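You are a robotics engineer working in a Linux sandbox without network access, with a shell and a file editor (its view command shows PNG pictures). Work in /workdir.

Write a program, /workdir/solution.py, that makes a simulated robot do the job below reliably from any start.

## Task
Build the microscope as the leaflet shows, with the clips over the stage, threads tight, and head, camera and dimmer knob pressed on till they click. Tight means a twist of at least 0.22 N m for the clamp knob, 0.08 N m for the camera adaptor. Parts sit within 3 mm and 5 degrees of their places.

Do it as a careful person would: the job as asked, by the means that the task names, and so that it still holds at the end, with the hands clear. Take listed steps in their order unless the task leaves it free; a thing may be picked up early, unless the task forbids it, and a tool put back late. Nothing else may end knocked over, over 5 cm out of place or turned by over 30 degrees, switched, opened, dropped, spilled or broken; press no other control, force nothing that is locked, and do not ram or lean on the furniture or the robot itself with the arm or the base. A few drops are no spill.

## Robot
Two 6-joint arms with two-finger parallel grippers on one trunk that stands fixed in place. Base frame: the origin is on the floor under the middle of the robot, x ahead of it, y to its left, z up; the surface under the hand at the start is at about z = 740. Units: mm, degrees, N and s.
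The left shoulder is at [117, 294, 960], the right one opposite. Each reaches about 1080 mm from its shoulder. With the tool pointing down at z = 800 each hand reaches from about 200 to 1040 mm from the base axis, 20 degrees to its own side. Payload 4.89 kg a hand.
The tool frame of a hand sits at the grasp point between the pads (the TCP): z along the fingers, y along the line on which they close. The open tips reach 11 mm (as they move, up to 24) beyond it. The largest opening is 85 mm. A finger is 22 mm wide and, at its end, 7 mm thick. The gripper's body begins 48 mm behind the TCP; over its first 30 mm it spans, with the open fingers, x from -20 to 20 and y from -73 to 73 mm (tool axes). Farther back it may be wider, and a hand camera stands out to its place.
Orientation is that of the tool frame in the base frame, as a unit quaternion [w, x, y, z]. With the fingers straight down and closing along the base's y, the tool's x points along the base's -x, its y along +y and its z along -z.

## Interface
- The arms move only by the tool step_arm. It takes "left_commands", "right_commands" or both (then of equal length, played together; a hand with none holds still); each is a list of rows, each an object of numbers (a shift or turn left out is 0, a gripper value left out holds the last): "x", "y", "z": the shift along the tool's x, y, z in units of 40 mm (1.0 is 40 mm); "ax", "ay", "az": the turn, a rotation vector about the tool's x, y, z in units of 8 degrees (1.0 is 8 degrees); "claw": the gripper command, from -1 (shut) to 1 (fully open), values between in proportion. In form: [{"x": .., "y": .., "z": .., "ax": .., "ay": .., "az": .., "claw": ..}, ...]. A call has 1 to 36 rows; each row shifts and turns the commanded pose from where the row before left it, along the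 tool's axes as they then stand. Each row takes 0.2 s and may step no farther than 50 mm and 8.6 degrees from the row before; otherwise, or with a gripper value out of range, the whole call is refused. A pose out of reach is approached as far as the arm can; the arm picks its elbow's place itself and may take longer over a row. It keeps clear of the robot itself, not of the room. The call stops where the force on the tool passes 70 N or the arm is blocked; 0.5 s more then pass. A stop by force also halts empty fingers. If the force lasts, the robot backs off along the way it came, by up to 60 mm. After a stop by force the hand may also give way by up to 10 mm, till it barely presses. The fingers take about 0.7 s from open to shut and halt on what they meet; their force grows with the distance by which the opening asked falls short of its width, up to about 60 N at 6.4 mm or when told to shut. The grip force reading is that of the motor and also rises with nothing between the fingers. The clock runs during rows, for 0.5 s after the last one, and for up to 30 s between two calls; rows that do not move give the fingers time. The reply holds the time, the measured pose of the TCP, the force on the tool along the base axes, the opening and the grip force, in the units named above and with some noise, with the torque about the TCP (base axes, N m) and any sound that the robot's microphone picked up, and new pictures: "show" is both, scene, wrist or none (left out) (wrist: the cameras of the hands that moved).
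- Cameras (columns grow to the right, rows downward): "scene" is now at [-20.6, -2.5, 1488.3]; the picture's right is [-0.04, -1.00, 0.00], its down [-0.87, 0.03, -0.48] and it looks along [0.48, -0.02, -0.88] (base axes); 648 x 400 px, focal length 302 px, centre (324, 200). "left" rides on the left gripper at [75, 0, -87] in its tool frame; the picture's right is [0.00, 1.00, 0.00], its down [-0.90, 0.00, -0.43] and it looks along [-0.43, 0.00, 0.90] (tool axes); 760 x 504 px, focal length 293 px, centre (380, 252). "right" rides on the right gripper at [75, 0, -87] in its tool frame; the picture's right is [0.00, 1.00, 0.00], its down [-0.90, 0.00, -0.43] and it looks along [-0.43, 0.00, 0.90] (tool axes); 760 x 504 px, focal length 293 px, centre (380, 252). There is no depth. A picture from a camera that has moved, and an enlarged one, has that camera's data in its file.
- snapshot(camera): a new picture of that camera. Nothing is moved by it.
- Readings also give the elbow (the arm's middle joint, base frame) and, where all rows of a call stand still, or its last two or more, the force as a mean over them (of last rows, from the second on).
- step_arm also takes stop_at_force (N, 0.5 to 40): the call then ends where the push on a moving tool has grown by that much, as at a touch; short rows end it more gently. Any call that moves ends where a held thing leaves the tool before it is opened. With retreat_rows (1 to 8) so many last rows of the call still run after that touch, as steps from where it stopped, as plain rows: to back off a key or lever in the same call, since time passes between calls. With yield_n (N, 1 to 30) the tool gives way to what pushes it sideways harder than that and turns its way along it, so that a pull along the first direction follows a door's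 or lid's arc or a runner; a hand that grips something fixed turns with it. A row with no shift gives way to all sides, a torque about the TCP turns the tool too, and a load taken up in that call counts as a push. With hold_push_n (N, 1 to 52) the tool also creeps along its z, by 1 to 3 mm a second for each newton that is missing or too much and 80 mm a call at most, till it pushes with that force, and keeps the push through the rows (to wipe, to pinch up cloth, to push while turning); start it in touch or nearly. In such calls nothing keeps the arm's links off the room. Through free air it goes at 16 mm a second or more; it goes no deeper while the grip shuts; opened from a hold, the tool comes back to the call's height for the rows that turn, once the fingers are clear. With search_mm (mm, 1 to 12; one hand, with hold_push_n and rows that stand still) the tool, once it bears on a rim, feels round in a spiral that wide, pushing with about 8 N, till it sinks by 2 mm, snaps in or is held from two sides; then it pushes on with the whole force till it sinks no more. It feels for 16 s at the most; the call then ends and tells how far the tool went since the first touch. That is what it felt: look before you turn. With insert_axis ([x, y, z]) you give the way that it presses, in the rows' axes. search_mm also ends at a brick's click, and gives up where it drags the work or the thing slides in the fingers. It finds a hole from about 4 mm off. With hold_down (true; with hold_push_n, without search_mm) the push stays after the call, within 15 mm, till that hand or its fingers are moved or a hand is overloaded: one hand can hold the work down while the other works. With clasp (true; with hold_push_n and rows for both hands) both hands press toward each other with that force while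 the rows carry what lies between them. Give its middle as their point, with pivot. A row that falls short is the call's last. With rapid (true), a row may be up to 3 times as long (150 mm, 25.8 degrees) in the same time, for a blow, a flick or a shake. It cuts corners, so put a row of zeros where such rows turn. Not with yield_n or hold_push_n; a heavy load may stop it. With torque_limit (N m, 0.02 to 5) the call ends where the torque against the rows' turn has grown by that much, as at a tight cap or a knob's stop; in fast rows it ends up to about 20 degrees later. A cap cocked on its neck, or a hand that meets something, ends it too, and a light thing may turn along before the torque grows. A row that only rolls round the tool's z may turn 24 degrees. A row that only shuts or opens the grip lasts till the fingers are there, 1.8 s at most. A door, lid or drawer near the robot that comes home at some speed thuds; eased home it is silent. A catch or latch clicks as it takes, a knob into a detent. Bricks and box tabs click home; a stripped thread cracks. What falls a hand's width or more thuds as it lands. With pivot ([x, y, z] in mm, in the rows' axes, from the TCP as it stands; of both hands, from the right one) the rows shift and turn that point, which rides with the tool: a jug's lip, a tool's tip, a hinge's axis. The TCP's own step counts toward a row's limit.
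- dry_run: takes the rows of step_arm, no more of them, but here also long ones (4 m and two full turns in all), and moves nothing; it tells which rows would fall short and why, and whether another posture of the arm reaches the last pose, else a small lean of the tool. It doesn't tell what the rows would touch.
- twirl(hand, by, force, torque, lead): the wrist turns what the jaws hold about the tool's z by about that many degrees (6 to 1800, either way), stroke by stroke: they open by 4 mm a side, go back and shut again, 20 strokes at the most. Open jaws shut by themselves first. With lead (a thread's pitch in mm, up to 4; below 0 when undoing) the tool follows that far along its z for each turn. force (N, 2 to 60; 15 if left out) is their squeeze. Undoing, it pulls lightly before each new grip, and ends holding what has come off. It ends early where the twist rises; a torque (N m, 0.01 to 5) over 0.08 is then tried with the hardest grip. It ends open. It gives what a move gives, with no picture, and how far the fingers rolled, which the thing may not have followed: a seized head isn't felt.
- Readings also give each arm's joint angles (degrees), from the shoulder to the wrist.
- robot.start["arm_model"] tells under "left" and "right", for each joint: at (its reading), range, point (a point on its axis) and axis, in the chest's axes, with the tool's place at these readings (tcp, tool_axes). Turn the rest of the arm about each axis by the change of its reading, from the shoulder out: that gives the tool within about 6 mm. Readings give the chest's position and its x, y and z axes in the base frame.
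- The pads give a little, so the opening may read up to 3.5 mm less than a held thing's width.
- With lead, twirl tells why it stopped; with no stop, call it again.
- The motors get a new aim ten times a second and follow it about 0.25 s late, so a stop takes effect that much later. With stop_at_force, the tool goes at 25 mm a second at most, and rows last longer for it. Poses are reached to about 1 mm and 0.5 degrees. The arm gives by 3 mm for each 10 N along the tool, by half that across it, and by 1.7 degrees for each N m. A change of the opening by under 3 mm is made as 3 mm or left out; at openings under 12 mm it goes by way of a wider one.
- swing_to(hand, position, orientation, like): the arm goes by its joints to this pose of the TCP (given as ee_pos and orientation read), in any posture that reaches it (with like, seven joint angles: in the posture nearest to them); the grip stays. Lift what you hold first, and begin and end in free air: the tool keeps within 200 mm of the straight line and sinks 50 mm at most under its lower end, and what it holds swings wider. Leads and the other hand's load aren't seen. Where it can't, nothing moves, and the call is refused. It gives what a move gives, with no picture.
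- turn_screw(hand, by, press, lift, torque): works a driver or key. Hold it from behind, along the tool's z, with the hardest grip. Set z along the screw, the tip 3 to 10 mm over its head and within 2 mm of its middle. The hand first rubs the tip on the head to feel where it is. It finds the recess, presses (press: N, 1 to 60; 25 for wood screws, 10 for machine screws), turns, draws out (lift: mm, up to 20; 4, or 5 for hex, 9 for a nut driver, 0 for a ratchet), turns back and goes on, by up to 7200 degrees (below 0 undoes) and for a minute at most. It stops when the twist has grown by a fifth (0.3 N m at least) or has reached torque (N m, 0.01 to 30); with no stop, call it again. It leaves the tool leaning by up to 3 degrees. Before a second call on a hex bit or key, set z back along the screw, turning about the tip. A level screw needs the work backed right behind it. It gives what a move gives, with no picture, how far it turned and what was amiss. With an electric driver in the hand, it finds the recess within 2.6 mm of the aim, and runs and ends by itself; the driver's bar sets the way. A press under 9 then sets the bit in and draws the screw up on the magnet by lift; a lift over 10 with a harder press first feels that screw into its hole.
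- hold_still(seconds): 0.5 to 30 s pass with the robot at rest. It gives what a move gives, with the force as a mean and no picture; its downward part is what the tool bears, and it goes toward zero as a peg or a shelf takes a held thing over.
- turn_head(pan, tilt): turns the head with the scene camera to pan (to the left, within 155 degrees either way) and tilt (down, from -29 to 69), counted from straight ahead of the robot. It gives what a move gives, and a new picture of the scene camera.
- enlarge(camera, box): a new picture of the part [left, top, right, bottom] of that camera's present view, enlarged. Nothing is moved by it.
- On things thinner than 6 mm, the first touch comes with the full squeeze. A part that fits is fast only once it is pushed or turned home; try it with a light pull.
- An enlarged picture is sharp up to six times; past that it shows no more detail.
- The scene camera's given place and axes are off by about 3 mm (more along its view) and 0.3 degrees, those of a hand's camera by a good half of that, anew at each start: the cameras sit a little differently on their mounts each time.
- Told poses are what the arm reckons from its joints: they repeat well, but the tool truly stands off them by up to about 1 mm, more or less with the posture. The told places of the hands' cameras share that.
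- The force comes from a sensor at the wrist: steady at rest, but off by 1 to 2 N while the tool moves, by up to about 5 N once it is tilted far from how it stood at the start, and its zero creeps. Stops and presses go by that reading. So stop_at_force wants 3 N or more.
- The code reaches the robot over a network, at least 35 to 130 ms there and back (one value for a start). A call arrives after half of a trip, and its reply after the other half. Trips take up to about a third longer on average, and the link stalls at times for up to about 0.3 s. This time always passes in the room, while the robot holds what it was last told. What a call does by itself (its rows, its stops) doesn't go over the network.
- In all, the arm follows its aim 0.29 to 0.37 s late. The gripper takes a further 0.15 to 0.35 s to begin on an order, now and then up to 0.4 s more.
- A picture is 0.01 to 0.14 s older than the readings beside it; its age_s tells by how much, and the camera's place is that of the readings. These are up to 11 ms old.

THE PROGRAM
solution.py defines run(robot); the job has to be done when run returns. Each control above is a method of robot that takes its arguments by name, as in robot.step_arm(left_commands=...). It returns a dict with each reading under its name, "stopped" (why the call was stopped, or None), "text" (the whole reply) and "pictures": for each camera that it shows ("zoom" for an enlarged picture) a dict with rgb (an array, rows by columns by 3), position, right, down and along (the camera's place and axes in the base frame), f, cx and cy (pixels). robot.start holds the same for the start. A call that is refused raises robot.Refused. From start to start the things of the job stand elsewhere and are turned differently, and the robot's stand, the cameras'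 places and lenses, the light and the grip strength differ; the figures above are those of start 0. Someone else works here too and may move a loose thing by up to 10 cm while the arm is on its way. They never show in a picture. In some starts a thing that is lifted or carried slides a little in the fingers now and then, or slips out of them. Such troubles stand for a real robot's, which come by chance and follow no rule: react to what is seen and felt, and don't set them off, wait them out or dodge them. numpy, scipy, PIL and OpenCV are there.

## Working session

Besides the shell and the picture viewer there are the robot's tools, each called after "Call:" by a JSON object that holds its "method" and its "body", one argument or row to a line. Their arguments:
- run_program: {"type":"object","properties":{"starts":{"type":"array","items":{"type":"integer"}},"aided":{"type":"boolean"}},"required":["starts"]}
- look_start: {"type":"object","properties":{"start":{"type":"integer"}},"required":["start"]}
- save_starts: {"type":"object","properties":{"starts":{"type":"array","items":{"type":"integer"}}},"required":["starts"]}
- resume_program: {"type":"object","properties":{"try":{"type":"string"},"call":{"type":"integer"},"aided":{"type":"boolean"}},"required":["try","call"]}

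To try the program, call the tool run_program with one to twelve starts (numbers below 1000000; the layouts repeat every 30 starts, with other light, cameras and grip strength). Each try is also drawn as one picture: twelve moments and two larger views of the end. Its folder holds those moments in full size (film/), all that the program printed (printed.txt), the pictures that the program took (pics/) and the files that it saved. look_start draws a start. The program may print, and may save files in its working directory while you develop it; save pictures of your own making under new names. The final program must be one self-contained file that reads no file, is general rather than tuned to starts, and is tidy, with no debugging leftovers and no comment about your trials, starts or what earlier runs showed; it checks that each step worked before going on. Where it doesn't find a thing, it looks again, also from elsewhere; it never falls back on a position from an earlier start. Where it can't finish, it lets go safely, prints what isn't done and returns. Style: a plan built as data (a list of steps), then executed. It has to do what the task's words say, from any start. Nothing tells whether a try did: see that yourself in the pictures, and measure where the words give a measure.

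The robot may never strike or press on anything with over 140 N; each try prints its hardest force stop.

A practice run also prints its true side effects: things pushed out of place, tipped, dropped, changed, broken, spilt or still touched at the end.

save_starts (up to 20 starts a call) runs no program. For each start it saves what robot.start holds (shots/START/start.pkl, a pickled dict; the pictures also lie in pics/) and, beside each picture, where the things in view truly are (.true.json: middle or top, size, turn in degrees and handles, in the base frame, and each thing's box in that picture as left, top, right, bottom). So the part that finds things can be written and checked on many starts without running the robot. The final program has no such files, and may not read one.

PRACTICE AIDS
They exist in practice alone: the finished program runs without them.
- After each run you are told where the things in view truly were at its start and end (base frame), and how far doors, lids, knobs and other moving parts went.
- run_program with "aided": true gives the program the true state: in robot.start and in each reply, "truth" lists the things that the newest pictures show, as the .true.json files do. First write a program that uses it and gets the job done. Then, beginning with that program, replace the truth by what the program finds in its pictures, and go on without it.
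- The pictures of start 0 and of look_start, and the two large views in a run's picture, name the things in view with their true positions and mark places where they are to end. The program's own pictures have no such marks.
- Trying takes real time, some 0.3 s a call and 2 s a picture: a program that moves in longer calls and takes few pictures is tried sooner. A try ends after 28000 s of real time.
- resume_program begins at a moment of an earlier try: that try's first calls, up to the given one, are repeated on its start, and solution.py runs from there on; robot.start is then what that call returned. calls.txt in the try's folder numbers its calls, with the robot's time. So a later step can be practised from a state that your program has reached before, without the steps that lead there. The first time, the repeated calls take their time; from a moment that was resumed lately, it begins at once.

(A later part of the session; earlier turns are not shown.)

View /workdir/runs/013_start0/film.png

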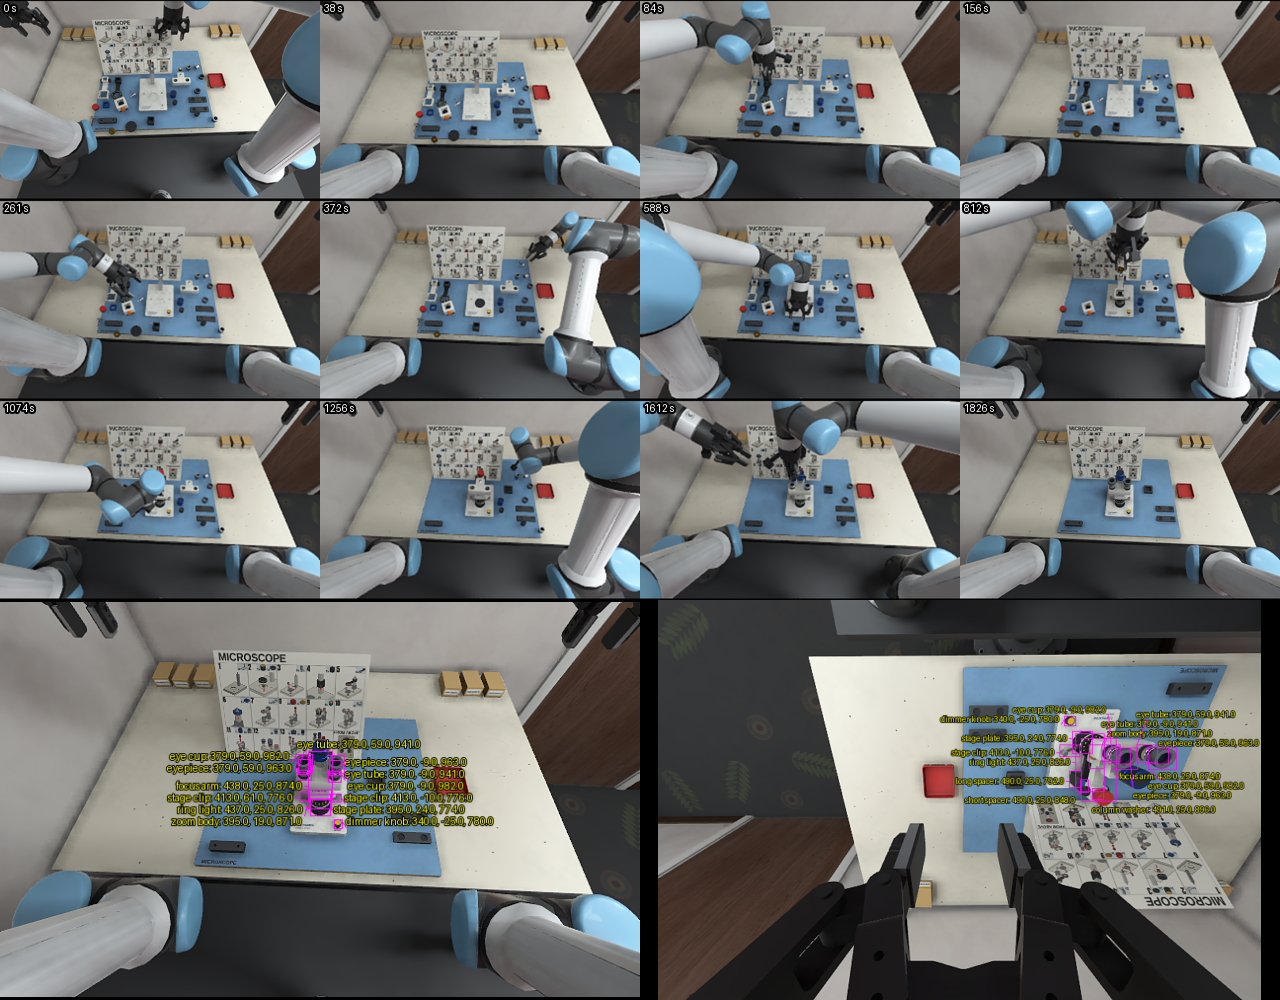

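```bash
cd /workdir && tail -1 runs/013_start*/log.txt; cat dev/lg.sh; grep -v ' track \| line up \| hover \| grip ' runs/013_start0/log.txt | cut -c1-200 | head -150
```

```text
#!/bin/bash
# dev/lg.sh RUN [from [to]]
sed -E 's/stopped in row ([0-9]+) \([a-z]+ hand\): the force on the tool changed by as much as was asked[^|]*\|.*(heard: .*)?/touch@\1/; s/(left|right) joints allow a turn about the tool.s z of: \[[^]]*\]( \/ )?//; s/  +/ /g' runs/$1/log.txt | grep -v '^ *\(File\|~\|\^\|Traceback\|self\.\|try\|job\.\|raise\)' | cut -c1-${W:-260} | sed -n "${2:-1},${3:-\$}p"
 stock 20 of 20 t 148 [('focus arm', 468, 303, 759, 172), ('camera adaptor', 613, -256, 763, 90), ('column washer', 214, 232, 749, 33), ('stage clip', 433, 147, 753, 85), ('stage clip', 275, 336, 750,
== 0 dimmer knob call 71 t 148 real 188
 167s inspect True [ 599.5 -148.3  757.7] 0.20 ERR [-0.5  0.7  0.7] tilt 0 0 [1]
 167s move right w 20 open 34.00 cost 6.00 slants [0. 0.] tip [0.  0.  4.5] cam 81 to [340. -25. 771.] 0
   # 84 step_arm | left hand out of reach, approached as far as the arm can: row 23 (row 23: the arm would meet the robot's body; short by 11.0 mm and 2.0 degrees)
 191s TROUBLE the left hand was held up on its way
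 211s inspect True [ 598.5 -148.6  757.6] 0.10 ERR [-0.5  0.4  0.6] tilt 0 0 [3]
 211s move right w 20 open 34.00 cost 6.15 slants [0. 0.] tip [0.  0.  4.5] cam -86 to [340. -25. 771.] 0
 232s load [0.56, 0.56, 0.56, 0.55, 0.56] 291 [-1.48  0.26 -0.13] [-0.01  0.19 -0.12] ERR [-0.9  1.2 -0.9] tilt 0 1 PRIOR [ 0.5  0.9 -0.7] [5]
 236s touch 2.41 10 [ 0.  -0.2  0.5]
 238s down 2.41 [-0.1 -0.7  1.4]
 241s check [0.48, 0.48, 0.49, 0.12] 375 [0.21 0.16 1.92] [-0.04 -0.06 -0.01] ERR [-0.7  1.4 -0.5] tilt 0 0 [6]
   # 118 step_arm 40 | heard: snap
 251s pressed 1.38 snap
 254s check [0.5, 0.51, 0.13, 0.12] 373 [-0.01  0.13  0.81] [-0.02 -0.09  0.02] ERR [-0.7  1.  -0.6] tilt 0 0 [7]
== 1 stage plate call 123 t 254 real 330
 269s inspect True [234.4 137.6 755.6] 0.30 ERR [-0.6 -0.4 -0.4] tilt 0 0 [8]
 269s move right w 56 open 70.00 cost 9.06 slants [0. 0.] tip [0. 0. 4.] cam 177 to [394.  26. 768.] 0
 299s load [0.49, 0.46, 0.46, 0.39, 0.28] 208 [0.1  0.68 0.25] [ 0.02 -0.18  3.69] ERR [-0.8  1.4  0.3] tilt 0 0 PRIOR [-0.9  0.7  0.1] [10]
 303s touch 0.72 3 [ 0.2 -0.4  0.3]
 305s down 0.72 [ 0.4 -0.4  1.3]
 308s check [0.44, 0.43] 203 [-0.21 -0.29 -0.85] [ 0.34 -0.57  0.04] ERR [-1.1  2.1 -0.7] tilt 1 0 [11]
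== 2 left stage clip call 150 t 308 real 398
 320s inspect True [433.2 148.2 756.4] 89.80 ERR [-1.1 -8.9  0.8] tilt 90 90 [12]
 320s move right w 14.40 open 20.40 cost 9.97 slants [0. 1.] tip [ 0.1 -3.  36.3] cam 126 to [ 696. -224.  756.] 89
 365s inspect True [ 719.3 -230.   758. ] 90.00 ERR [-2.2 -7.9  0.8] tilt 90 90 [14]
 365s move right w 14.40 open 28.40 cost 17.69 slants [60. 30.] tip [ 0.3  4.5 25. ] cam 150 to [419.  77. 757.] 0
 392s load [0.37, 0.37, 0.37, 0.36, 0.38] 479 [-0.09  0.41  0.56] [0.3  0.5  2.71] ERR [-1.9  1.9 -0.4] tilt 1 0 yaw 6.40 PRIOR [-1.9  1.7 -0.7] [16]
 398s touch 0.80 14 [0.1 0.8 1.2]
 399s down 0.54 [-0.1  0.4  0.6]
 402s check [0.36, 0.35, 0.1, 0.09] 504 [0.05 0.37 0.74] [-0.44  0.29 -5.52] ERR [-0.4  1.4 -0.1] tilt 1 0 yaw 0.80 [17]
 402s move left w 14.40 open 28.40 cost 5.28 slants [0. 0.] tip [ 0.   0.  25.3] cam -86 to [420.  75. 757.] 0
 434s check [0.34, 0.32, 0.16, 0.17] 223 [-0.16  0.15  0.45] [-0.29 -0.16 -2.25] ERR [ 0.2 -1.3 -0.4] tilt 0 0 yaw -0.30 [19]
== 3 right stage clip call 208 t 434 real 577
 444s inspect True [275.3 336.6 751.2] 91.90 ERR [ 2.1 -3.9 -0.7] tilt 92 90 [20]
 444s move right w 14.40 open 28.40 cost 10.28 slants [15.  2.] tip [ 0.3 -3.  36.3] cam -101 to [ 708. -209.  756.] 90
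 452s TROUBLE there is no clear way for the right hand
 465s inspect True [275.4 336.6 751.4] 91.70 ERR [ 2.2 -3.9 -0.4] tilt 92 90 [21]
 465s move right w 14.40 open 28.40 cost 10.26 slants [15.  2.] tip [ 0.3 -3.  36.3] cam 108 to [ 699. -218.  756.] 90
 514s inspect True [ 719.8 -228.3  756.1] 79.70 ERR [ 0.1 -6.3  0.4] tilt 80 90 [23]
 514s move right w 14.40 open 28.40 cost 13.47 slants [50. 30.] tip [ 0.2  3.  26.3] cam 23 to [420. -26. 757.] 0
 526s TROUBLE the stage clip is no longer where it was
 532s inspect True [ 719.5 -228.1  756. ] 89.90 ERR [-0.2 -5.3  1.2] tilt 90 90 [25]
 532s move right w 14.40 open 28.40 cost 13.60 slants [60. 30.] tip [-0.3  4.5 25. ] cam -149 to [420. -26. 757.] 0
 559s load [0.42, 0.43, 0.42, 0.42, 0.27] 476 [-1.13  0.81 -0.36] [-0.2   0.36 -0.45] ERR [-0.2  2.1 -0.4] tilt 0 0 yaw 0.20 PRIOR [ 0.9  1.2 -0.1] [27]
 565s touch 0.46 14 [1.4 0.5 0. ]
 566s down 0.43 [ 1.3 -0.2  0.7]
 569s check [0.33, 0.1, 0.16, 0.16] 514 [-0.33 -0.78  0.06] [-0.03 -0.39 -1.63] ERR [-0.5  1.3 -0.8] tilt 0 0 yaw -0.40 [28]
== 4 long spacer call 263 t 569 real 733
 581s inspect True [255.5  36.3 769.9] 0.20 ERR [-0.5 -0.7 -0.1] tilt 0 0 yaw -0.00 [29]
 581s move left w 34 open 48.00 cost 7.46 slants [30. 30.] tip [-0.  0. 20.] cam -180 to [490.  27. 771.] 0
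 605s load [0.46, 0.47, 0.46, 0.48, 0.16] 426 [-0.14  0.03  0.85] [ 0.22  0.5  -0.03] ERR [-0.2 -0.4  0.2] tilt 1 1 yaw -0.40 PRIOR [-0.  -0.4 -0.6] [31]
 610s touch 102.09 120 [-1.4  0.3  0.4]
 616s down 1.24 [-0.9  0.4  1.8]
 619s check [0.44, 0.21, 0.22, 0.1, 0.14, 0.14, 0.21, 0.2] 221 [-0.14 -0.3   0.71] [-0.53 -0.38  0.57] ERR [-0.5 -0.7 -0.2] tilt 1 0 yaw 0.50 [32]
== 5 ring light call 289 t 619 real 814
 631s inspect True [466.3 229.4 764.3] 0.30 ERR [-0.6 -0.7  0.1] tilt 0 0 yaw 0.10 [33]
 631s move left w 22 open 36.00 cost 6.89 slants [15. 15.] tip [61. -0.  3.] cam 0 to [395.  24. 811.] 0
 654s load [0.51, 0.51, 0.5, 0.23, 0.25] 440 [-0.77 -0.25  0.64] [-0.62  0.09  0.09] ERR [-0.3 -0.5  0.6] tilt 1 1 yaw -0.40 PRIOR [ 0.5 -0.3 -0.2] [35]
 660s touch 62.29 80 [-0.3 -0.2 -0.2]
 664s down 1.20 [ 0.9 -1.1  1.5]
 667s check [0.55, 0.19, 0.06, 0.08, 0.07, 0.09, 0.08, 0.1] 397 [0.14 0.04 1.62] [-0.39 -1.3   0.01] ERR [-0.3 -0.3  0.5] tilt 1 1 yaw -0.00 [36]
== 6 short spacer call 315 t 667 real 893
 681s inspect True [362.8 281.8 757.4] 1.10 ERR [-0.2 -0.2 -0.6] tilt 1 0 yaw -0.00 [37]
 681s move left w 34 open 40.00 cost 10.43 slants [29. 30.] tip [-0.  -9.   7.3] cam 180 to [490.  25. 839.] 0
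 706s load [0.39, 0.39, 0.39, 0.24, 0.39] 439 [-0.14 -0.3   1.17] [ 0.36 -0.1  -0.26] ERR [-0.1 -0.6 -0.1] tilt 0 1 yaw -0.50 PRIOR [ 0.  -0.3 -1.3] [39]
 712s touch 34.05 52 [-1.   0.7  0.7]
 715s down 1.03 [-1.5  1.6  2.2]
 718s check [0.44, 0.27, 0.19, 0.14, 0.11, 0.18, 0.18, 0.14] 205 [-0.32  0.11  1.47] [-0.37 -0.03  0.21] ERR [-0.5 -0.4  0.6] tilt 0 1 yaw -0.00 [40]
== 7 focus arm call 341 t 718 real 964
 731s inspect True [467.  302.6 767.7] 0.20 ERR [-0.9 -0.4 -0.3] tilt 0 0 yaw -0.10 [41]
 731s move left w 28 open 42.00 cost 3.70 slants [0. 0.] tip [52.  0.  3.] cam 180 to [395.  25. 855.] 0
 751s load [0.45, 0.44, 0.19, 0.11, 0.18] 479 [ 0.6  -0.2   0.22] [ 0.08 -0.65  0.11] ERR [-0.1 -0.2 -0.2] tilt 0 0 yaw -0.20 PRIOR [-0.8  0.1 -0.7] [43]
 757s touch 18.03 36 [ 0.4 -0.1 -1.5]
 760s down 1.29 [0.2 0.7 1.6]
 764s check [0.45, 0.45, 0.17, 0.18, 0.16, 0.15, 0.14, 0.13] 546 [0.31 0.08 1.22] [-0.26 -1.15  0.06] ERR [-0.8 -0.8  0.3] tilt 1 1 yaw 0.00 [44]
== 8 column washer call 365 t 764 real 1029
 776s inspect True [214.8 232.4 750.9] 31.50 ERR [-0.2 -0.6 -1.1] tilt 32 31 [45]
 776s move right w 31.80 open 45.80 cost 12.48 slants [ 2. 30.] tip [ 7.1 -5.5  4.6] cam 7 to [490.  24. 891.] 0
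 812s load [0.52, 0.52, 0.3, 0.52, 0.3] 419 [ 1.05  0.97 -0.11] [ 0.03  0.54 -0.52] ERR [ 0.   0.7 -0.1] tilt 1 1 PRIOR [-1.  -0.2 -0. ] [47]
 818s touch 2.24 20 [-1.1 -1.   0.4]
 820s down 1.94 [-1.4 -1.6  2.4]
 823s check [0.4, 0.4, 0.15, 0.18, 0.09, 0.07] 366 [0.87 0.14 1.18] [-0.   -0.52 -0.01] ERR [-0.8  1.2  0.3] tilt 1 1 [48]
== 9 clamp knob call 393 t 823 real 1095
 840s inspect True [349.8 335.3 760.2] 0.70 [49]
 840s move right w 33.70 open 47.70 cost 4.99 slants [1. 0.] tip [0. 0. 4.] cam 145 to [489.  26. 899.] 0
 874s load [0.47, 0.48, 0.48, 0.4, 0.48] 220 [-0.27  0.08  0.43] [-0.03  0.17  0.06] [51]
 879s touch 8.07 12 [-0.7 -1.5  0.9]
   # 416 twirl right 1260 25 0.33 1.25 | fingers rolled: 980.0 / strokes: 6
 949s twirl 5.97 [ 0.19 -0.04 -0.01]
   # 417 twirl right 1260 25 0.33 1.25 | fingers rolled: 900.0 / strokes: 6
 1019s twirl 4.27 [ 0.18 -0.01  0.  ]
   # 418 twirl right 1260 25 0.33 1.25 | fingers rolled: 276.0 / strokes: 4 / stopped: the twist at the wrist rose to the torque asked for
 1059s twirl 4.17 [ 0.13 -0.1   0.  ]
 1062s check [0.37, 0.37, 0.17, 0.11] 288 [-0.38  0.14  0.57] [ 0.   -0.18  0.05] [52]
== 10 zoom body call 423 t 1062 real 1668
 1074s inspect True [334.8 183.3 786.6] 0.30 ERR [ 2.   1.5 -0.4] tilt 0 0 yaw -0.40 [53]
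 1074s move right w 54 open 68.00 cost 4.23 slants [0. 0.] tip [ 0.   0.  52.5] cam 90 to [395.  25. 833.] 0
   # 440 step_arm | left hand out of reach, approached as far as the arm can: row 20 (row 20: the arm would meet the robot's body; short by 20.0 mm and 3.0 degrees)
 1109s TROUBLE the left hand was held up on its way
   # 441 step_arm | left hand out of reach, approached as far as the arm can: row 5 (row 5: the arm would meet the robot's body; short by 16.0 mm and 0.0 degrees)
 1111s TROUBLE the left hand was held up on its way
 1146s inspect True [335.1 182.5 786.5] 0.20 ERR [ 2.3  1.5 -0.4] tilt 0 0 yaw 0.30 [55]
 1146s move left w 54 open 68.00 cost 3.25 slants [0. 0.] tip [ 0.   0.  52.5] cam 90 to [395.  25. 833.] 0
 1169s load [0.35, 0.35, 0.35, 0.25, 0.16] 592 [-0.56 -0.05 -0.48] [-0.   -0.27  0.12] ERR [-0.7 -0.4 -0.9] tilt 0 0 yaw 0.00 PRIOR [-0.1 -0.4 -0.4] [57]
 1176s touch 11.26 30 [ 0.6  3.5 -0.8]
 1178s down -0.24 [-0.1  0.5 -1.4]
 1182s check [0.38, 0.25, 0.22, 0.13, 0.13, 0.1, 0.08, 0.08] 568 [ 0.13 -0.6  -0.22] [ 0.04 -0.15  0.35] ERR [-0.7 -0.5 -1.1] tilt 0 0 yaw 0.10 [58]
== 11 head call 473 t 1182 real 1828
 1193s inspect True [ 507.7 -139.6  778.5] 0.40 [59]
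 1193s move right w 40 open 54.00 cost 3.04 slants [0. 0.] tip [20.  0. 21.] cam -180 to [395.  25. 897.] 0
 1216s load [0.41, 0.41, 0.41, 0.16, 0.41] 504 [0.03 0.73 0.63] [-0.04 -0.37 -0.44] [61]
 1221s touch 10.04 10 [-0.6 -0.5 -1.6]
   # 494 step_arm 10 3 | the right tool went since the first touch: [0.2, -1.1, 0.1]
 1239s searched 1.28 [-1.2 -3.5  6.5]
   # 495 step_arm 14 | heard: snap
 1241s down 0.28 [ 0.3  0.1 -3.4]
 1244s check [0.43, 0.44, 0.19, 0.11] 561 [ 0.1   0.23 -0.2 ] [-0.16  0.18 -2.06] [62]
== 12 camera adaptor call 500 t 1244 real 1989
 1259s inspect True [ 612.2 -255.9  764.5] 91.30 [63]
 1259s move right w 28 open 42.00 cost 13.57 slants [46. 45.] tip [ 3.8  2.4 11. ] cam -178 to [ 705. -230.  749.] 0
 1288s inspect True [ 703.9 -228.7  767.7] 0.90 [65]
 1288s move right w 28 open 42.00 cost 3.44 slants [1. 0.] tip [0. 0. 7.] cam -118 to [416.  25. 937.] 0
 1310s load [0.59, 0.6, 0.25, 0.6, 0.6] 519 [-1.08  1.15 -0.4 ] [0.51 0.69 0.13] [67]
 1316s touch 3.59 8.50 [-0.9 -1.3  0.1]
   # 538 twirl right 1260 25 0.12 1.25 | fingers rolled: 900.0 / strokes: 6
 1376s twirl 2.76 [ 0.13  0.03 -0.01]
   # 539 twirl right 1260 25 0.12 1.25 | fingers rolled: 126.0 / strokes: 3 / stopped: the twist at the wrist rose to the torque asked for
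 1403s twirl 2.59 [ 0.14 -0.03  0.  ]
 1407s check [0.44, 0.44, 0.09] 603 [-0.12  0.63  0.43] [ 0.03 -0.17  0.  ] [68]
== 13 camera call 544 t 1407 real 2292
 1421s inspect True [411.4 -88.3 767.3] 0.10 [69]
 1421s move right w 36 open 50.00 cost 3.51 slants [0. 0.] tip [ 0.  0. 17.] cam 54 to [416.  25. 961.] 0
 1452s load [0.6, 0.61, 0.61, 0.6, 0.61] 388 [-0.94  0.23 -0.3 ] [-0.07 -0.15  0.1 ] [71]
 1458s touch 1.45 10 [-0.8 -0.7  3.7]
   # 566 step_arm 14 | heard: snap
 1460s down 0.55 [-0.2 -0.7 -0.5]
 1463s check [0.62, 0.62, 0.23, 0.32] 505 [-0.3  -0.01  0.32] [-0.02 -0.17  0.22] [72]
== 14 left eye tube call 571 t 1463 real 2353
 1478s inspect True [ 594.7 -196.2  769.3] 0.30 ERR [-0.3  0.7  0.3] tilt 0 0 [73]
 1478s move right w 28 open 42.00 cost 3.68 slants [0. 0.] tip [ 0.  0. 21.] cam 142 to [379.  60. 921.] 0
 1500s load [0.55, 0.55, 0.56, 0.56, 0.55] 505 [ 0.65 -0.52 -0.99] [-0.04 -0.27  0.07] ERR [-0.3  0.4 -1. ] tilt 1 1 PRIOR [-0.9  0.9 -0. ] [75]
 1506s touch -0.55 16 [-1.  -1.1  2.6]
 1508s down -0.65 [-0.4 -0.9  1.3]
 1511s check [0.54, 0.28, 0.15, 0.16, 0.16] 523 [ 0.83  0.09 -0.4 ] [ 0.01  0.12 -0.02] ERR [-0.4  0.9 -1.3] tilt 0 0 [76]
== 15 right eye tube call 597 t 1511 real 2417
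 1528s inspect True [ 252.4 -287.9  768. ] 0.40 ERR [-0.7  0.  -1. ] tilt 0 0 [77]
 1528s move left w 28 open 42.00 cost 4.65 slants [0. 0.] tip [ 0.  0. 21.] cam 46 to [378.  -8. 921.] 0
 1557s load [0.55, 0.55, 0.55, 0.54, 0.23] 535 [-0.25 -0.1   0.39] [-0.32 -0.27 -0.21] ERR [-0.5 -0.7 -0.3] tilt 0 0 PRIOR [-0.2 -0.7 -0.7] [79]
 1564s touch 0.04 16 [-0.1  0.5  0.4]tail: option used in invalid context -- 1
```

```bash
cd /workdir && for s in 0 3 13 19; do tail -n1 runs/013_start$s/log.txt; done; grep -v ' track \| line up \| hover \| grip ' runs/013_start0/log.txt | cut -c1-200 | sed -n '151,$p'; for s in 13 19; do echo "=== $s"; grep -v ' track \| line up ' runs/013_start$s/log.txt | sed -n '/^== 18/,$p' | cut -c1-220; done
```

```text
end real 2830
end real 2602
end real 2494
end real 2392
 1565s down -0.06 [0.3 0.5 0.9]
 1568s check [0.56, 0.55, 0.19, 0.18, 0.18] 504 [ 0.39  0.09 -0.02] [-0.16  0.18  0.02] ERR [-1.2 -0.9 -0.9] tilt 0 0 [80]
== 16 left eyepiece call 622 t 1568 real 2477
 1585s inspect True [354.7 -92.5 767.9] 0.80 ERR [-0.3  0.6 -0.1] tilt 1 0 [81]
 1585s move right w 26 open 40.00 cost 4.15 slants [1. 0.] tip [ 0.  0. 20.] cam 121 to [379.  58. 944.] 0
 1612s load [0.44, 0.44, 0.44, 0.44, 0.31] 459 [-0.09 -1.   -0.06] [-0.34  0.17 -0.21] ERR [-0.8  0.1 -1.3] tilt 0 0 PRIOR [-0.7  1.1 -1.2] [83]
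 1618s touch -0.07 15 [-0.6 -1.2  0.3]
 1620s down -0.27 [-0.6 -1.3  1.2]
 1623s check [0.55, 0.56, 0.24, 0.17, 0.15] 464 [ 0.14  0.07 -0.36] [0.14 0.01 0.07] ERR [-0.5  0.1 -0.7] tilt 0 0 [84]
== 17 right eyepiece call 647 t 1623 real 2524
 1637s inspect True [ 284.8 -201.   768.8] 0.20 ERR [-0.2  0.9  0.8] tilt 0 0 [85]
 1637s move left w 26 open 40.00 cost 4.95 slants [0. 0.] tip [ 0.  0. 20.] cam -104 to [378.  -8. 944.] 0
 1670s load [0.54, 0.55, 0.55, 0.19, 0.55] 443 [-0.07  0.21 -0.06] [ 0.82  0.33 -0.19] ERR [-0.2 -0.9 -0.6] tilt 1 1 PRIOR [-0.  -1.2 -0.6] [87]
 1676s touch -0.03 15 [-0.5  0.8  1. ]
 1678s down -0.03 [-0.5  0.2  0.4]
 1681s check [0.5, 0.3, 0.25, 0.12, 0.16] 470 [ 0.37 -0.43 -0.11] [-0.23  0.13 -0.04] ERR [-0.3 -0.8 -0.4] tilt 0 0 [88]
== 18 left eye cup call 675 t 1681 real 2572
 1696s inspect True [ 433.5 -230.6  759. ] 0.40 ERR [-0.5  0.4 -0. ] tilt 0 0 [89]
 1696s move right w 35 open 49.00 cost 4.90 slants [0. 0.] tip [0.  0.  6.1] cam 160 to [379.  59. 971.] 0
 1718s load [0.28, 0.27, 0.18, 0.18, 0.25] 405 [ 0.07 -0.97 -0.53] [-0.14 -0.19 -0.06] ERR [-0.2 -0.3 -0.5] tilt 0 1 PRIOR [-0.3  0.6  0.1] [91]
 1724s touch 8.09 10 [-1.  -1.6  0.1]
   # 697 step_arm 10 3 | the right tool went since the first touch: [-1.2, 2.1, -0.4]
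 1742s searched -0.40 [-1.1 -2.7  8.7]
 1744s down 0.00 [ 0.1 -2.9  2.3]
 1747s check [0.54, 0.54, 0.28, 0.11] 510 [ 0.12 -0.08  1.07] [ 0.9   0.25 -0.06] ERR [ 0.2  0.4 -0.7] tilt 1 2 [92]
== 19 right eye cup call 703 t 1747 real 2684
 1763s inspect True [ 534.6 -271.6  759. ] 0.40 ERR [-0.4  0.4  0. ] tilt 0 0 [93]
 1763s move right w 35 open 49.00 cost 4.76 slants [0. 0.] tip [0.  0.  6.1] cam -117 to [378.  -7. 971.] 0
   # 714 step_arm | stopped in row 3 (right hand): the held thing left the tool; the commanded pose is now the measured one
 1787s load [0.27, 0.27, 0.2, 0.27, 0.15] 410 [ 0.35  0.79 -0.48] [-0.07 -0.49 -0.08] ERR [ 0.6  0.9 -0.8] tilt 0 0 PRIOR [ 0.2  0.2 -0.3] [95]
 1792s touch 7.39 10 [-0.8 -0.9 -0.2]
 1794s down 3.19 [ 0.6 -0.8 -0.3]
   # 726 step_arm 10 3 | the right tool went since the first touch: [2.4, -0.8, 0.2]
 1812s searched -1.81 [-4.4 -0.3  7.1]
 1813s down -2.20 [-6.3 -1.3 18.4]
 1818s check [0.56, 0.55, 0.32, 0.13] 488 [1.33 0.01 0.8 ] [ 0.22  0.02 -0.01] ERR [-0.9  1.3 -1. ] tilt 0 0 [96]
end real 2830
=== 13
== 18 left eye cup call 659 t 1480 real 2336
 1494s inspect True [ 576.  -233.3  759. ] 0.30 ERR [-1.  -1.3  0. ] tilt 0 0 [88]
 1494s move right w 35 open 49.00 cost 4.91 slants [0. 0.] tip [0.  0.  6.1] cam -67 to [478.  57. 971.] 0
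 1500s hover 0.59 [-0.19 -0.1  -0.25] 0.07 ERR [-1.2 -1.4 -0.2] tilt 0 0 [89]
   # 669 step_arm | stopped in row 3 (right hand): the held thing left the tool; the commanded pose is now the measured one
   # 670 step_arm | stopped in row 3 (right hand): the held thing left the tool; the commanded pose is now the measured one
 1506s grip 38.80 35 0.1 [ 0.  -0.1 -0.3]
 1508s TROUBLE the fingers did not close on the eye cup as expected
 1514s inspect True [ 573.8 -234.3  758.9] 0.50 ERR [-1.2 -1.3 -0.1] tilt 0 0 [90]
 1514s move right w 35 open 49.00 cost 4.91 slants [0. 0.] tip [0.  0.  6.1] cam 174 to [478.  57. 971.] 0
 1517s hover 0.59 [ 0.12 -0.13 -0.17] 0.11 ERR [-1.1 -1.5 -0.2] tilt 0 0 [91]
 1522s grip 30.00 35 3.8 [ 0.  -0.8  0.3]
 1534s load [0.27, 0.27, 0.27, 0.2, 0.18] 389 [ 0.56  0.22 -0.65] [-0.04  0.06  0.08] ERR [-0.4 -0.  -0.5] tilt 0 1 PRIOR [-1.  -0.3  0.2] [92]
 1540s touch 7.22 10 [ 0.2 -0.4 -0.6]
 1542s down -0.68 [ 0.  -0.2  0.5]
 1545s check [0.6, 0.6, 0.34, 0.09] 490 [ 0.2  -0.42  1.17] [-0.28 -0.92  0.05] ERR [-0.5 -1.2 -0.5] tilt 1 1 [93]
== 19 right eye cup call 696 t 1545 real 2417
 1561s inspect True [ 359.1 -231.4  759.3] 0.40 ERR [-0.9 -1.4  0.3] tilt 0 0 [94]
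 1561s move right w 35 open 49.00 cost 6.23 slants [15. 15.] tip [1.  2.8 6.6] cam -139 to [478. -11. 971.] 0
 1566s hover 0.68 [-0.28 -0.06 -0.48] 0.45 ERR [-1.1 -1.4 -0.2] tilt 0 0 [95]
 1571s grip 29.60 35 3.0 [ 0.4 -0.1  0.2]
 1582s load [0.3, 0.33, 0.19, 0.2, 0.31] 406 [-0.26  0.99 -1.25] [ 0.11 -0.56  1.26] ERR [-1.3 -0.8 -1.7] tilt 0 0 PRIOR [-1.  -1.8 -0.4] [96]
 1587s touch 7.97 10 [-0.2 -0.5 -0.6]
   # 717 step_arm 10 3 | the right tool went since the first touch: [0.3, 0.2, -6.2] / stopped in row 3 (right hand): it sank and bears again, or is held from two sides; the commanded pose is now the measured one
 1590s searched 0.18 [ 0.  -0.6 -0.2]
 1592s down 0.18 [ 0.1 -0.8 -0.5]
 1595s check [0.64, 0.64, 0.25, 0.24] 430 [1.08 0.34 0.83] [0.09 0.03 0.02] ERR [-1.2 -1.3 -0.9] tilt 0 0 [97]
end real 2494
=== 19
== 18 left eye cup call 619 t 1410 real 2205
 1426s inspect True [475.5 -90.8 758.7] 0.90 ERR [-0.5  2.2 -0.3] tilt 1 0 [84]
 1426s move right w 35 open 49.00 cost 5.07 slants [1. 0.] tip [0.  0.  6.1] cam -76 to [428.  61. 971.] 0
 1430s hover 0.56 [-0.31 -0.05 -0.17] 0.31 ERR [-0.8  2.2 -0.4] tilt 1 0 [85]
   # 630 step_arm | stopped in row 3 (right hand): the held thing left the tool; the commanded pose is now the measured one
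   # 631 step_arm | stopped in row 3 (right hand): the held thing left the tool; the commanded pose is now the measured one
 1437s grip 39.20 35 0.1 [ 0.5 -0.4  0.8]
 1438s TROUBLE the fingers did not close on the eye cup as expected
 1448s inspect True [475.1 -90.8 759.3] 0.40 ERR [-0.9  2.2  0.3] tilt 0 0 [86]
 1448s move right w 35 open 49.00 cost 5.30 slants [0. 0.] tip [0.  0.  6.1] cam -46 to [428.  61. 971.] 0
 1456s hover 0.55 [ 0.03  0.02 -0.3 ] 0.10 ERR [-0.8  2.2  0. ] tilt 0 0 [87]
   # 642 step_arm | stopped in row 3 (right hand): the held thing left the tool; the commanded pose is now the measured one
 1462s grip 29.20 35 4.6 [ 0.3 -1.   0.9]
 1472s load [0.25, 0.25, 0.17, 0.25, 0.25] 411 [-0.47 -0.43 -0.62] [ 0.07 -0.44 -0.04] ERR [-1.7  0.8 -0.9] tilt 1 0 PRIOR [-1.3  1.3 -0.3] [88]
 1476s touch 8.66 10 [ 0.4 -0.7  0.9]
   # 653 step_arm 10 3 | the right tool went since the first touch: [-0.3, 1.3, -7.5] / stopped in row 3 (right hand): it sank and bears again, or is held from two sides; the commanded pose is now the measured one
 1481s searched -1.75 [ 0.5 -1.6  2.8]
 1482s down -2.55 [-1.  -1.2 13.9]
 1486s check [0.59, 0.59, 0.3, 0.12] 501 [0.67 0.61 1.4 ] [-0.79  0.8   0.07] ERR [-0.5  2.  -0.4] tilt 1 1 [89]
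== 19 right eye cup call 659 t 1486 real 2308
 1500s inspect True [ 262.4 -214.3  756.2] 31.30 ERR [-0.9  1.7  0.3] tilt 31 31 [90]
 1500s move left w 35 open 49.00 cost 7.88 slants [16. 15.] tip [0.  0.  5.4] cam 15 to [427.  -7. 971.] 0
 1521s hover 0.50 [-0.4  -1.5  -0.35] 0.23 ERR [-1.3  0.2 -0.1] tilt 31 31 [91]
   # 675 step_arm | stopped in row 3 (left hand): the held thing left the tool; the commanded pose is now the measured one
 1526s grip 29.50 35 5.4 [-0.5  0.5  0.3]
 1537s load [0.29, 0.3, 0.3, 0.21, 0.17] 383 [-0.11 -1.02 -0.68] [-0.03 -0.55  0.31] ERR [-0.8 -0.9 -0.6] tilt 1 1 PRIOR [-0.7  0.1  0.1] [92]
 1542s touch 8.89 10 [0.8 0.7 0.1]
   # 686 step_arm 10 3 | the left tool went since the first touch: [-0.3, -0.6, -12.3] / stopped in row 3 (left hand): it sank and bears again, or is held from two sides; the commanded pose is now the measured one
 1546s searched -5.41 [0.1 0.7 1.6]
 1547s down -5.51 [-0.6  0.9  7.5]
 1550s check [0.42, 0.43, 0.39, 0.09] 498 [-0.45  0.12  1.85] [-1.58 -0.13 -0.02] ERR [-1.5  1.2 -0.9] tilt 2 4 [93]
end real 2392
```

```bash
cd /workdir && cat src/i_grasp.py src/j_plan.py src/k_job.py
```

```text
# ---------------------------------------------------------------------------
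# Choosing how to take a part, so that it can also be put where it belongs
# ---------------------------------------------------------------------------

ALL_ROUND = tuple(range(0, 180, 15))


@dataclass(eq=False)
class Hold:
    """Two opposite lines on a part that the pads may close on; they run along the z of the frame at."""
    width: float
    low: float
    high: float
    across: tuple = ALL_ROUND       # headings of the closing line
    at: np.ndarray = field(default_factory=shift)
    squeeze: float = 8.0            # the opening is asked so much under the width
    cost: float = 0.0

    def fits(self, opening):
        """Whether the fingers have stopped where this hold would stop them."""
        return max(self.width - (4.0 if self.squeeze >= 8 else self.squeeze + 1.5), 0.5) < opening < self.width + 2.0

    def opened(self, more):
        return float(np.clip(self.width + more, 12, WIDEST))


HOLDS = {
    "dimmer knob": [Hold(20, 0.5, 14.3)],
    "stage plate": [Hold(56, 1, 11.3)],
    "stage clip": [Hold(14.4, 26.3, 35.3), Hold(14, 14.5, 22.5, cost=1),
                   Hold(1.2, -4.3, 4.3, (90,), shift(28, 0, 23.7) @ SIDEWAYS, cost=2)],
    "long spacer": [Hold(34, 4, 38, (0, 90))],
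    "ring light": [Hold(22, 1, 11, (90,), shift(52)), Hold(34, 2, 26, (90,), shift(COLUMN), cost=4)],
    "short spacer": [Hold(34, 2, 14, (0, 90))],
    "focus arm": [Hold(28, 2, 18, (90,), shift(52)), Hold(54.4, 2.5, 17.5, (90,), cost=3)],
    "column washer": [Hold(31.8, 0.6, 7.4)],
    "clamp knob": [Hold(33.7, 2, 19.4)],
    "zoom body": [Hold(54, 45.5, 70.5, (0,))],
    "head": [Hold(40, 12, 38, (90,), shift(20)), Hold(74.5, 12, 38, (0,), shift(3.4), cost=1)],
    "camera adaptor": [Hold(28, 2, 23.5)],
    "camera": [Hold(36, 6, 34.6)],
    "eye tube": [Hold(28, 17, 37.4)],
    "eyepiece": [Hold(26, 16, 36)],
    "eye cup": [Hold(35, 8.1, 17.4, squeeze=6.0)],
}
STEEPEST = 62.0         # the most that the fingers may slant from straight down
BACK = 45.0             # how far behind its grasp the hand waits
WIDE, NARROW = 14, 6    # by how much the fingers open beyond a part's width


@cache
def bites(hold, slant):
    """Tool poses at one slant, the closing line along y, at which the pads cover enough of the hold; their costs."""
    reach = tip_reach(hold.width)
    aside = np.arange(-9, 12.1, 1.5) * np.sign(slant) if slant % 180 else [0.0]
    tips = np.array([(x, 0, z) for x in aside for z in np.arange(hold.low - 12, hold.high + 9, 1.0 + abs(slant) / 90)])
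    poses = np.array([pointing(0, slant, tip) @ shift(z=-reach) for tip in tips])
    on_pad = apply(np.linalg.inv(poses), np.linspace(hold.low, hold.high, 40)[:, None] * Z) - (0, 0, reach)
    depth = np.minimum.reduce([11 - np.abs(on_pad[..., 0]), -on_pad[..., 2], 36 + on_pad[..., 2]])
    covered = np.clip(depth / 2.5, 0, 1).mean(1) * (hold.high - hold.low)
    costs = hold.cost + 36 / np.clip(covered, 0.1, 16) + 0.03 * covered + 0.02 * np.abs(on_pad[..., 0].mean(1))
    return poses[covered > 3], costs[covered > 3]


def finger_ends(opening):
    return np.array([(x, side * (opening / 2 + y), tip_reach(opening) - back) for side in (1, -1) for y in (0, 6.4)
                     for x, back in ((-11, 2), (-8, 0), (0, 0), (8, 0), (11, 2))])


def slant_of(poses):
    return np.degrees(np.arccos(np.clip(-poses[..., 2, 2], -1, 1)))


def slant_cost(slant):
    return slant / 25 + (slant / 45) ** 2


def nearness(room, least, worth, far=12.0):
    return np.where(room < least, np.inf, worth / np.clip(room, 0.5, far) - worth / far)


@dataclass
class Move:
    """How an arm is to take a part (grasp: the tool in the part's frame) and where it is to put it."""
    arm: Arm
    hold: Hold
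    grasp: np.ndarray
    opening: float
    start: np.ndarray
    goal: np.ndarray
    cost: float


class Planner:
    """Finds the cheapest way to take a part from one of some starts and put it at one of some goals."""

    def __init__(self, bench, part, starts, goals, rise, steepest=STEEPEST):
        self.arms, self.shape, self.rise, self.steepest = bench.arms, part.shape, rise, min(steepest + 3, STEEPEST)
        self.starts, self.goals, self.mishaps = np.asarray(starts), np.asarray(goals), bench.mishaps
        others = bench.others(part)
        self.floor = [body for body in others if body.shape.materials[0] in (MAT, TABLE)]
        self.things = [*without(others, self.floor), *bench.stand]

    def _ways(self, hold, slant):
        """The sides from which a hold may be taken at this slant, and the least that each costs."""
        level = heading(self.starts[0, 2, :3]) * (hold.across == ALL_ROUND)     # one closing line is to be level
        ways = np.array([hold.at @ turn(Z, level + across + side) for across in hold.across for side in (-90, 90)])
        at_start, at_goal = (slant_of(T @ ways @ pointing(0, slant)) for T in (self.starts[0], self.goals[0]))
        fine = (at_start <= STEEPEST) & (at_goal <= self.steepest)
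        return ways[fine], (slant_cost(at_start) + slant_cost(at_goal))[fine]

    def _grasps(self, hold, slant, ways):
        """For each way, the two best bites going by the fingers alone."""
        poses, costs = bites(hold, slant)
        grasps = ways[:, None] @ poses
        costs = np.tile(costs, (len(ways), 1))
        ends = apply(grasps.reshape(-1, 4, 4), finger_ends(hold.opened(NARROW)))
        for places in (self.starts, self.goals):
            room = np.max([clearance(apply(T, ends), 0.0, self.floor + self.things, 12.0)
                           for T in places[::1 + len(places) // 5]], 0)
            costs += nearness(room, 0.7, 4.0).reshape(costs.shape)
        live = np.isfinite(costs)
        if live.any():
            points = apply(np.linalg.inv(grasps[live]), self.shape.skin).astype(np.float32)
            room = clearance(points, 0.0, hand_parts(hold.width + 8)[:2], 4.0)
            costs[live] += nearness(room, 0.7, 3.0, 3.5)
        rows, best = np.arange(len(ways))[:, None], np.argsort(costs, axis=1)[:, :2]
        live = np.isfinite(costs[rows, best])
        return grasps[rows, best][live], bites(hold, slant)[1][best][live]

    def _hand_costs(self, stops, opening):
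        """What the nearness of things costs at each row of stops (the first is the deepest)."""
        costs = np.zeros(len(stops[0]))
        for poses, bodies, least, worth in [(stops[0], self.floor, 0.7, 4.0), (stops[0], self.things, 1.0, 5.0),
                                            *((poses, self.things, 1.0, 2.0) for poses in stops[1:])]:
            live = np.flatnonzero(np.isfinite(costs))
            if len(live):
                costs[live] += nearness(hand_room(poses[live], opening, bodies, far=12.0), least, worth)
        return costs

    def _arm_costs(self, arm, stops, costs):
        costs = costs + slant_cost(slant_of(stops[0])) + 0.002 * np.maximum(-arm.sign * stops[0][:, 1, 3] + 100, 0)
        for T in (T for unlucky, T in self.mishaps if unlucky is arm):
            costs += 3.0 * (np.linalg.norm(stops[0][:, :3] - T[:3], axis=1) < (0.4, 0.4, 0.4, 25)).all(1)
        for poses in (stops[0], stops[-1], stops[0] @ shift(z=-BACK - 15)):
            live = np.flatnonzero(np.isfinite(costs))
            if len(live):
                costs[live] += nearness(arm.elbow_room(poses[live], self.things + self.floor, alone=True), 4, 6.0, 35)
        return costs

    def _end(self, places, grasps, openings, rise):
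        """Costs (arm, place, grasp) of having the hand there, and the opening that suits each."""
        poses = (places[:, None] @ grasps).reshape(-1, 4, 4)
        _, firsts, copies = np.unique(poses.reshape(-1, 16).round(3) + 0.0, axis=0, return_index=True, return_inverse=True)
        poses, copies = poses[firsts], copies.reshape(len(places), -1)
        stops = [poses, poses @ shift(z=-18), poses @ shift(z=-BACK), shift(z=rise / 2) @ poses, shift(z=rise) @ poses]
        choices = np.array([self._hand_costs(stops, opening) + k for k, opening in enumerate(openings)])
        costs = np.array([self._arm_costs(arm, stops, choices.min(0)) for arm in self.arms])
        return costs[:, copies], np.array(openings)[choices.argmin(0)][copies]

    def _try(self, hold, slant, ways):
        grasps, own = self._grasps(hold, slant, ways)
        if not len(grasps):
            return None
        points = apply(np.linalg.inv(grasps), self.shape.skin).astype(np.float32)
        own = own + nearness(clearance(points, 0.0, hand_parts(hold.width + 8), 4.0), 0.7, 3.0, 3.5)
        picks, openings = self._end(self.starts, grasps, [hold.opened(WIDE), hold.opened(NARROW)], 30)
        live = np.flatnonzero(np.isfinite(picks.min((0, 1)) + own))
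        if not len(live):
            return None
        grasps, picks, openings = grasps[live], picks[..., live] + own[live], openings[:, live]
        puts = self._end(self.goals, grasps, [hold.opened(NARROW)], self.rise)[0]
        totals = picks.min(1)[:, None] + puts
        for k, arm in enumerate(self.arms):
            totals[k] += 0.3 * arm.parked + 0.3 * np.linalg.norm(
                (self.goals[:, None] @ grasps)[..., :2, 0]
                - (self.starts[picks[k].argmin(0)] @ grasps)[:, :2, 0], axis=-1)
        k, goal, grasp = np.unravel_index(np.argmin(totals), totals.shape)
        start = picks[k, :, grasp].argmin()
        return Move(self.arms[k], hold, grasps[grasp], openings[start, grasp], self.starts[start], self.goals[goal],
                    totals[k, goal, grasp])

    def best(self):
        """The best Move, or None."""
        options = []
        for hold, slant in itertools.product(HOLDS[self.shape.name], range(-165, 181, 15)):
            ways, costs = self._ways(hold, slant)
            if len(ways) and len(bites(hold, slant)[1]):
                options.append((costs.min() + bites(hold, slant)[1].min(), hold, slant, ways))
        best = None
        for bound, *option in sorted(options, key=lambda option: option[0]):
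            if best is not None and bound > best.cost - 0.7:
                break
            move = self._try(*option)
            if move is not None and move.cost < (math.inf if best is None else best.cost):
                best = move
        return best


# ---------------------------------------------------------------------------
# The plan: the leaflet's steps, in its order
# ---------------------------------------------------------------------------

@dataclass(eq=False)
class Step:
    name: str
    onto: str               # the earlier step whose part takes this one
    seat: np.ndarray        # its pose in the finished microscope
    depth: float            # how far it goes on or in after the first touch
    part: str = ""
    axis: float = 0.0       # where along the part's x it is joined
    press: tuple = ()       # the point on it that is pressed till it clicks
    torque: float = 0.0     # it has to be screwed this tight, N m
    swivels: bool = False   # it may go in any way round and be turned there
    slant: float = 50.0     # how far from upright the fingers may hold it

    def __post_init__(self):
        self.shape = KIT[self.part or self.name]


def make_plan():
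    head = DECK + 126
    sides = tuple(zip(("left", "right"), CLIP_HOLES, TUBE_HOLES))
    return [
        Step("dimmer knob", "base", shift(*DIMMER_PIN, DECK), 10, press=(0, 0, 15), slant=0),
        Step("stage plate", "base", shift(z=DECK - 3), 3, slant=30),
        *(Step(f"{side} stage clip", "base", shift(*hole, DECK - 14) @ turn(Z, heading(hole) + 180), 14,
               "stage clip", swivels=True, slant=60) for side, hole, _ in sides),
        Step("long spacer", "base", shift(COLUMN, 0, DECK), 120, slant=60),
        Step("ring light", "base", shift(z=DECK + 40), 80, axis=COLUMN),
        Step("short spacer", "base", shift(COLUMN, 0, DECK + 68), 52),
        Step("focus arm", "base", shift(z=DECK + 84), 36, axis=COLUMN),
        Step("column washer", "base", shift(COLUMN, 0, DECK + 120), 20, slant=30),
        Step("clamp knob", "base", shift(COLUMN, 0, DECK + 128), 12, torque=0.22, slant=0),
        Step("zoom body", "focus arm", shift(z=DECK + 62), 30, slant=30),
        Step("head", "zoom body", shift(z=head), 10, press=(0, 0, 40), slant=0),
        Step("camera adaptor", "head", shift(PHOTO_PORT, 0, head + 40), 8.5, torque=0.08, slant=0),
        Step("camera", "camera adaptor", shift(PHOTO_PORT, 0, head + 64), 10, press=(0, 0, 36.1), slant=0),
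        *(Step(f"{side} eye tube", "head", shift(*hole, head + 24), 16, "eye tube", slant=20)
          for side, _, hole in sides),
        *(Step(f"{side} eyepiece", f"{side} eye tube", shift(*hole, head + 47), 15, "eyepiece", slant=20)
          for side, _, hole in sides),
        *(Step(f"{side} eye cup", f"{side} eyepiece", shift(*hole, head + 74.1), 10, "eye cup", slant=20)
          for side, _, hole in sides),
    ]


PLAN = make_plan()


# ---------------------------------------------------------------------------
# Deciding on the next move
# ---------------------------------------------------------------------------

SEATS = {"base": np.eye(4), **{step.name: step.seat for step in PLAN}}
AWKWARD = 20.0      # the cost of a Move beyond which a detour is looked for
HOVER = 22.0        # how far above its first touch a part is looked at


class Scheme(Bench):
    def seat(self, step):
        """Where the step's part belongs, going by the part that takes it."""
        return upright(self.built[step.onto].T @ inverse(SEATS[step.onto]) @ step.seat)

    def mouth(self, step):
        """Where the step's part first meets the part that takes it."""
        return apply(self.seat(step), (step.axis, 0, step.depth))

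    def free_spots(self, part):
        """Three places on the mat that have room round them and are easy to reach."""
        steps = np.arange(-255, 256, 15.0)
        points = apply(self.furniture[0].T, [(x, y, 10) for x in steps[2:-2] for y in steps])
        things = [body for body in self.others(part) if body.shape.materials[0] not in (MAT, TABLE)]
        room = np.minimum(clearance(points[:, None] + 12 * Z, 0.0, things, 90.0) - part.shape.radius,
                          clearance(points[:, None] + 120 * Z, 0.0, things, 190.0) - 100)
        handy = (560, np.clip(part.middle[1], -150, 150), TABLE_TOP)
        worth = room - 200 * (room < 15) - 0.15 * np.linalg.norm(points - handy, axis=1)
        spots = []
        for _ in range(3):
            spots.append(points[np.argmax(worth)])
            worth[np.linalg.norm(points - spots[-1], axis=1) < 100] -= 999
        return spots

    def stations(self, part, tilt, spots, height=0.0):
        """Poses with a given tilt in which the part may be put down, to be taken anew."""
        tilt = moved(tilt, -apply(tilt, part.shape.middle))
        tilt = moved(tilt, (height - apply(tilt, part.shape.corners)[:, 2].min()) * Z)
        return np.array([shift(*spot) @ turn(Z, yaw) @ tilt for spot in spots for yaw in range(0, 360, 30)])

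    def _advance(self, step, part, starts, spots):
        """The best Move from one of the starts to the seat, or else to an upright stand on the mat."""
        seat, rise = self.seat(step), step.depth + HOVER
        choices = [(0.0, step.shape.copies(seat), rise, step.slant)]
        if step.swivels and abs(starts[0][2, 2]) < 0.99:
            choices.append((3.0, [seat @ turn(Z, yaw) for yaw in range(0, 360, 15)], rise, step.slant))
        if step.shape.stands and starts[0][2, 2] < 0.99:
            choices.append((4.0, self.stations(part, np.eye(4), spots), HOVER, STEEPEST))
        best = None
        for extra, *goals in choices:
            if best is None or best.cost > 8 + extra:
                move = Planner(self, part, starts, *goals).best()
                if move is not None and move.cost + extra < (math.inf if best is None else best.cost):
                    best, move.cost = move, move.cost + extra
        return best

    def _relay(self, step, part, spots, rest, limit):
        """A Move that lays the part down so that it goes on from there for less than limit, or None."""
        stations = self.stations(part, rest, spots)
        left = np.arange(len(stations))
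        tilted = angle(rest[2, :3], part.T[2, :3])
        ways_down = [(rest, 0.0), (rest, 3.0)] + [(part.T, 1.0), (part.T, 6.0)] * (3 < tilted < 45)
        for _ in range(4):
            onward = self._advance(step, part, stations[left], spots)
            if onward is None or onward.cost > limit:
                return None
            k = np.argmin([sum(gap(T, onward.start)) for T in stations])
            for tilt, height in ways_down:
                move = Planner(self, part, [part.T], self.stations(part, tilt, spots, height)[k:k + 1], HOVER).best()
                if move is not None:
                    return move
            left = [i for i in left if gap(stations[i], onward.start)[1] > 40]
        return None

    def plan_move(self, step, part):
        """The next Move that brings a part toward its seat; it may first have to be laid down more handily."""
        spots = self.free_spots(part)
        direct = self._advance(step, part, [part.T], spots)
        if direct is not None and direct.cost < AWKWARD:
            return direct
        for rest in part.shape.rests_near(part.T):
            move = self._relay(step, part, spots, rest, math.inf if direct is None else direct.cost - 4) or direct
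            if move is not None:
                return move
        raise Trouble(f"there is no room to take the {part.shape.name}")
```

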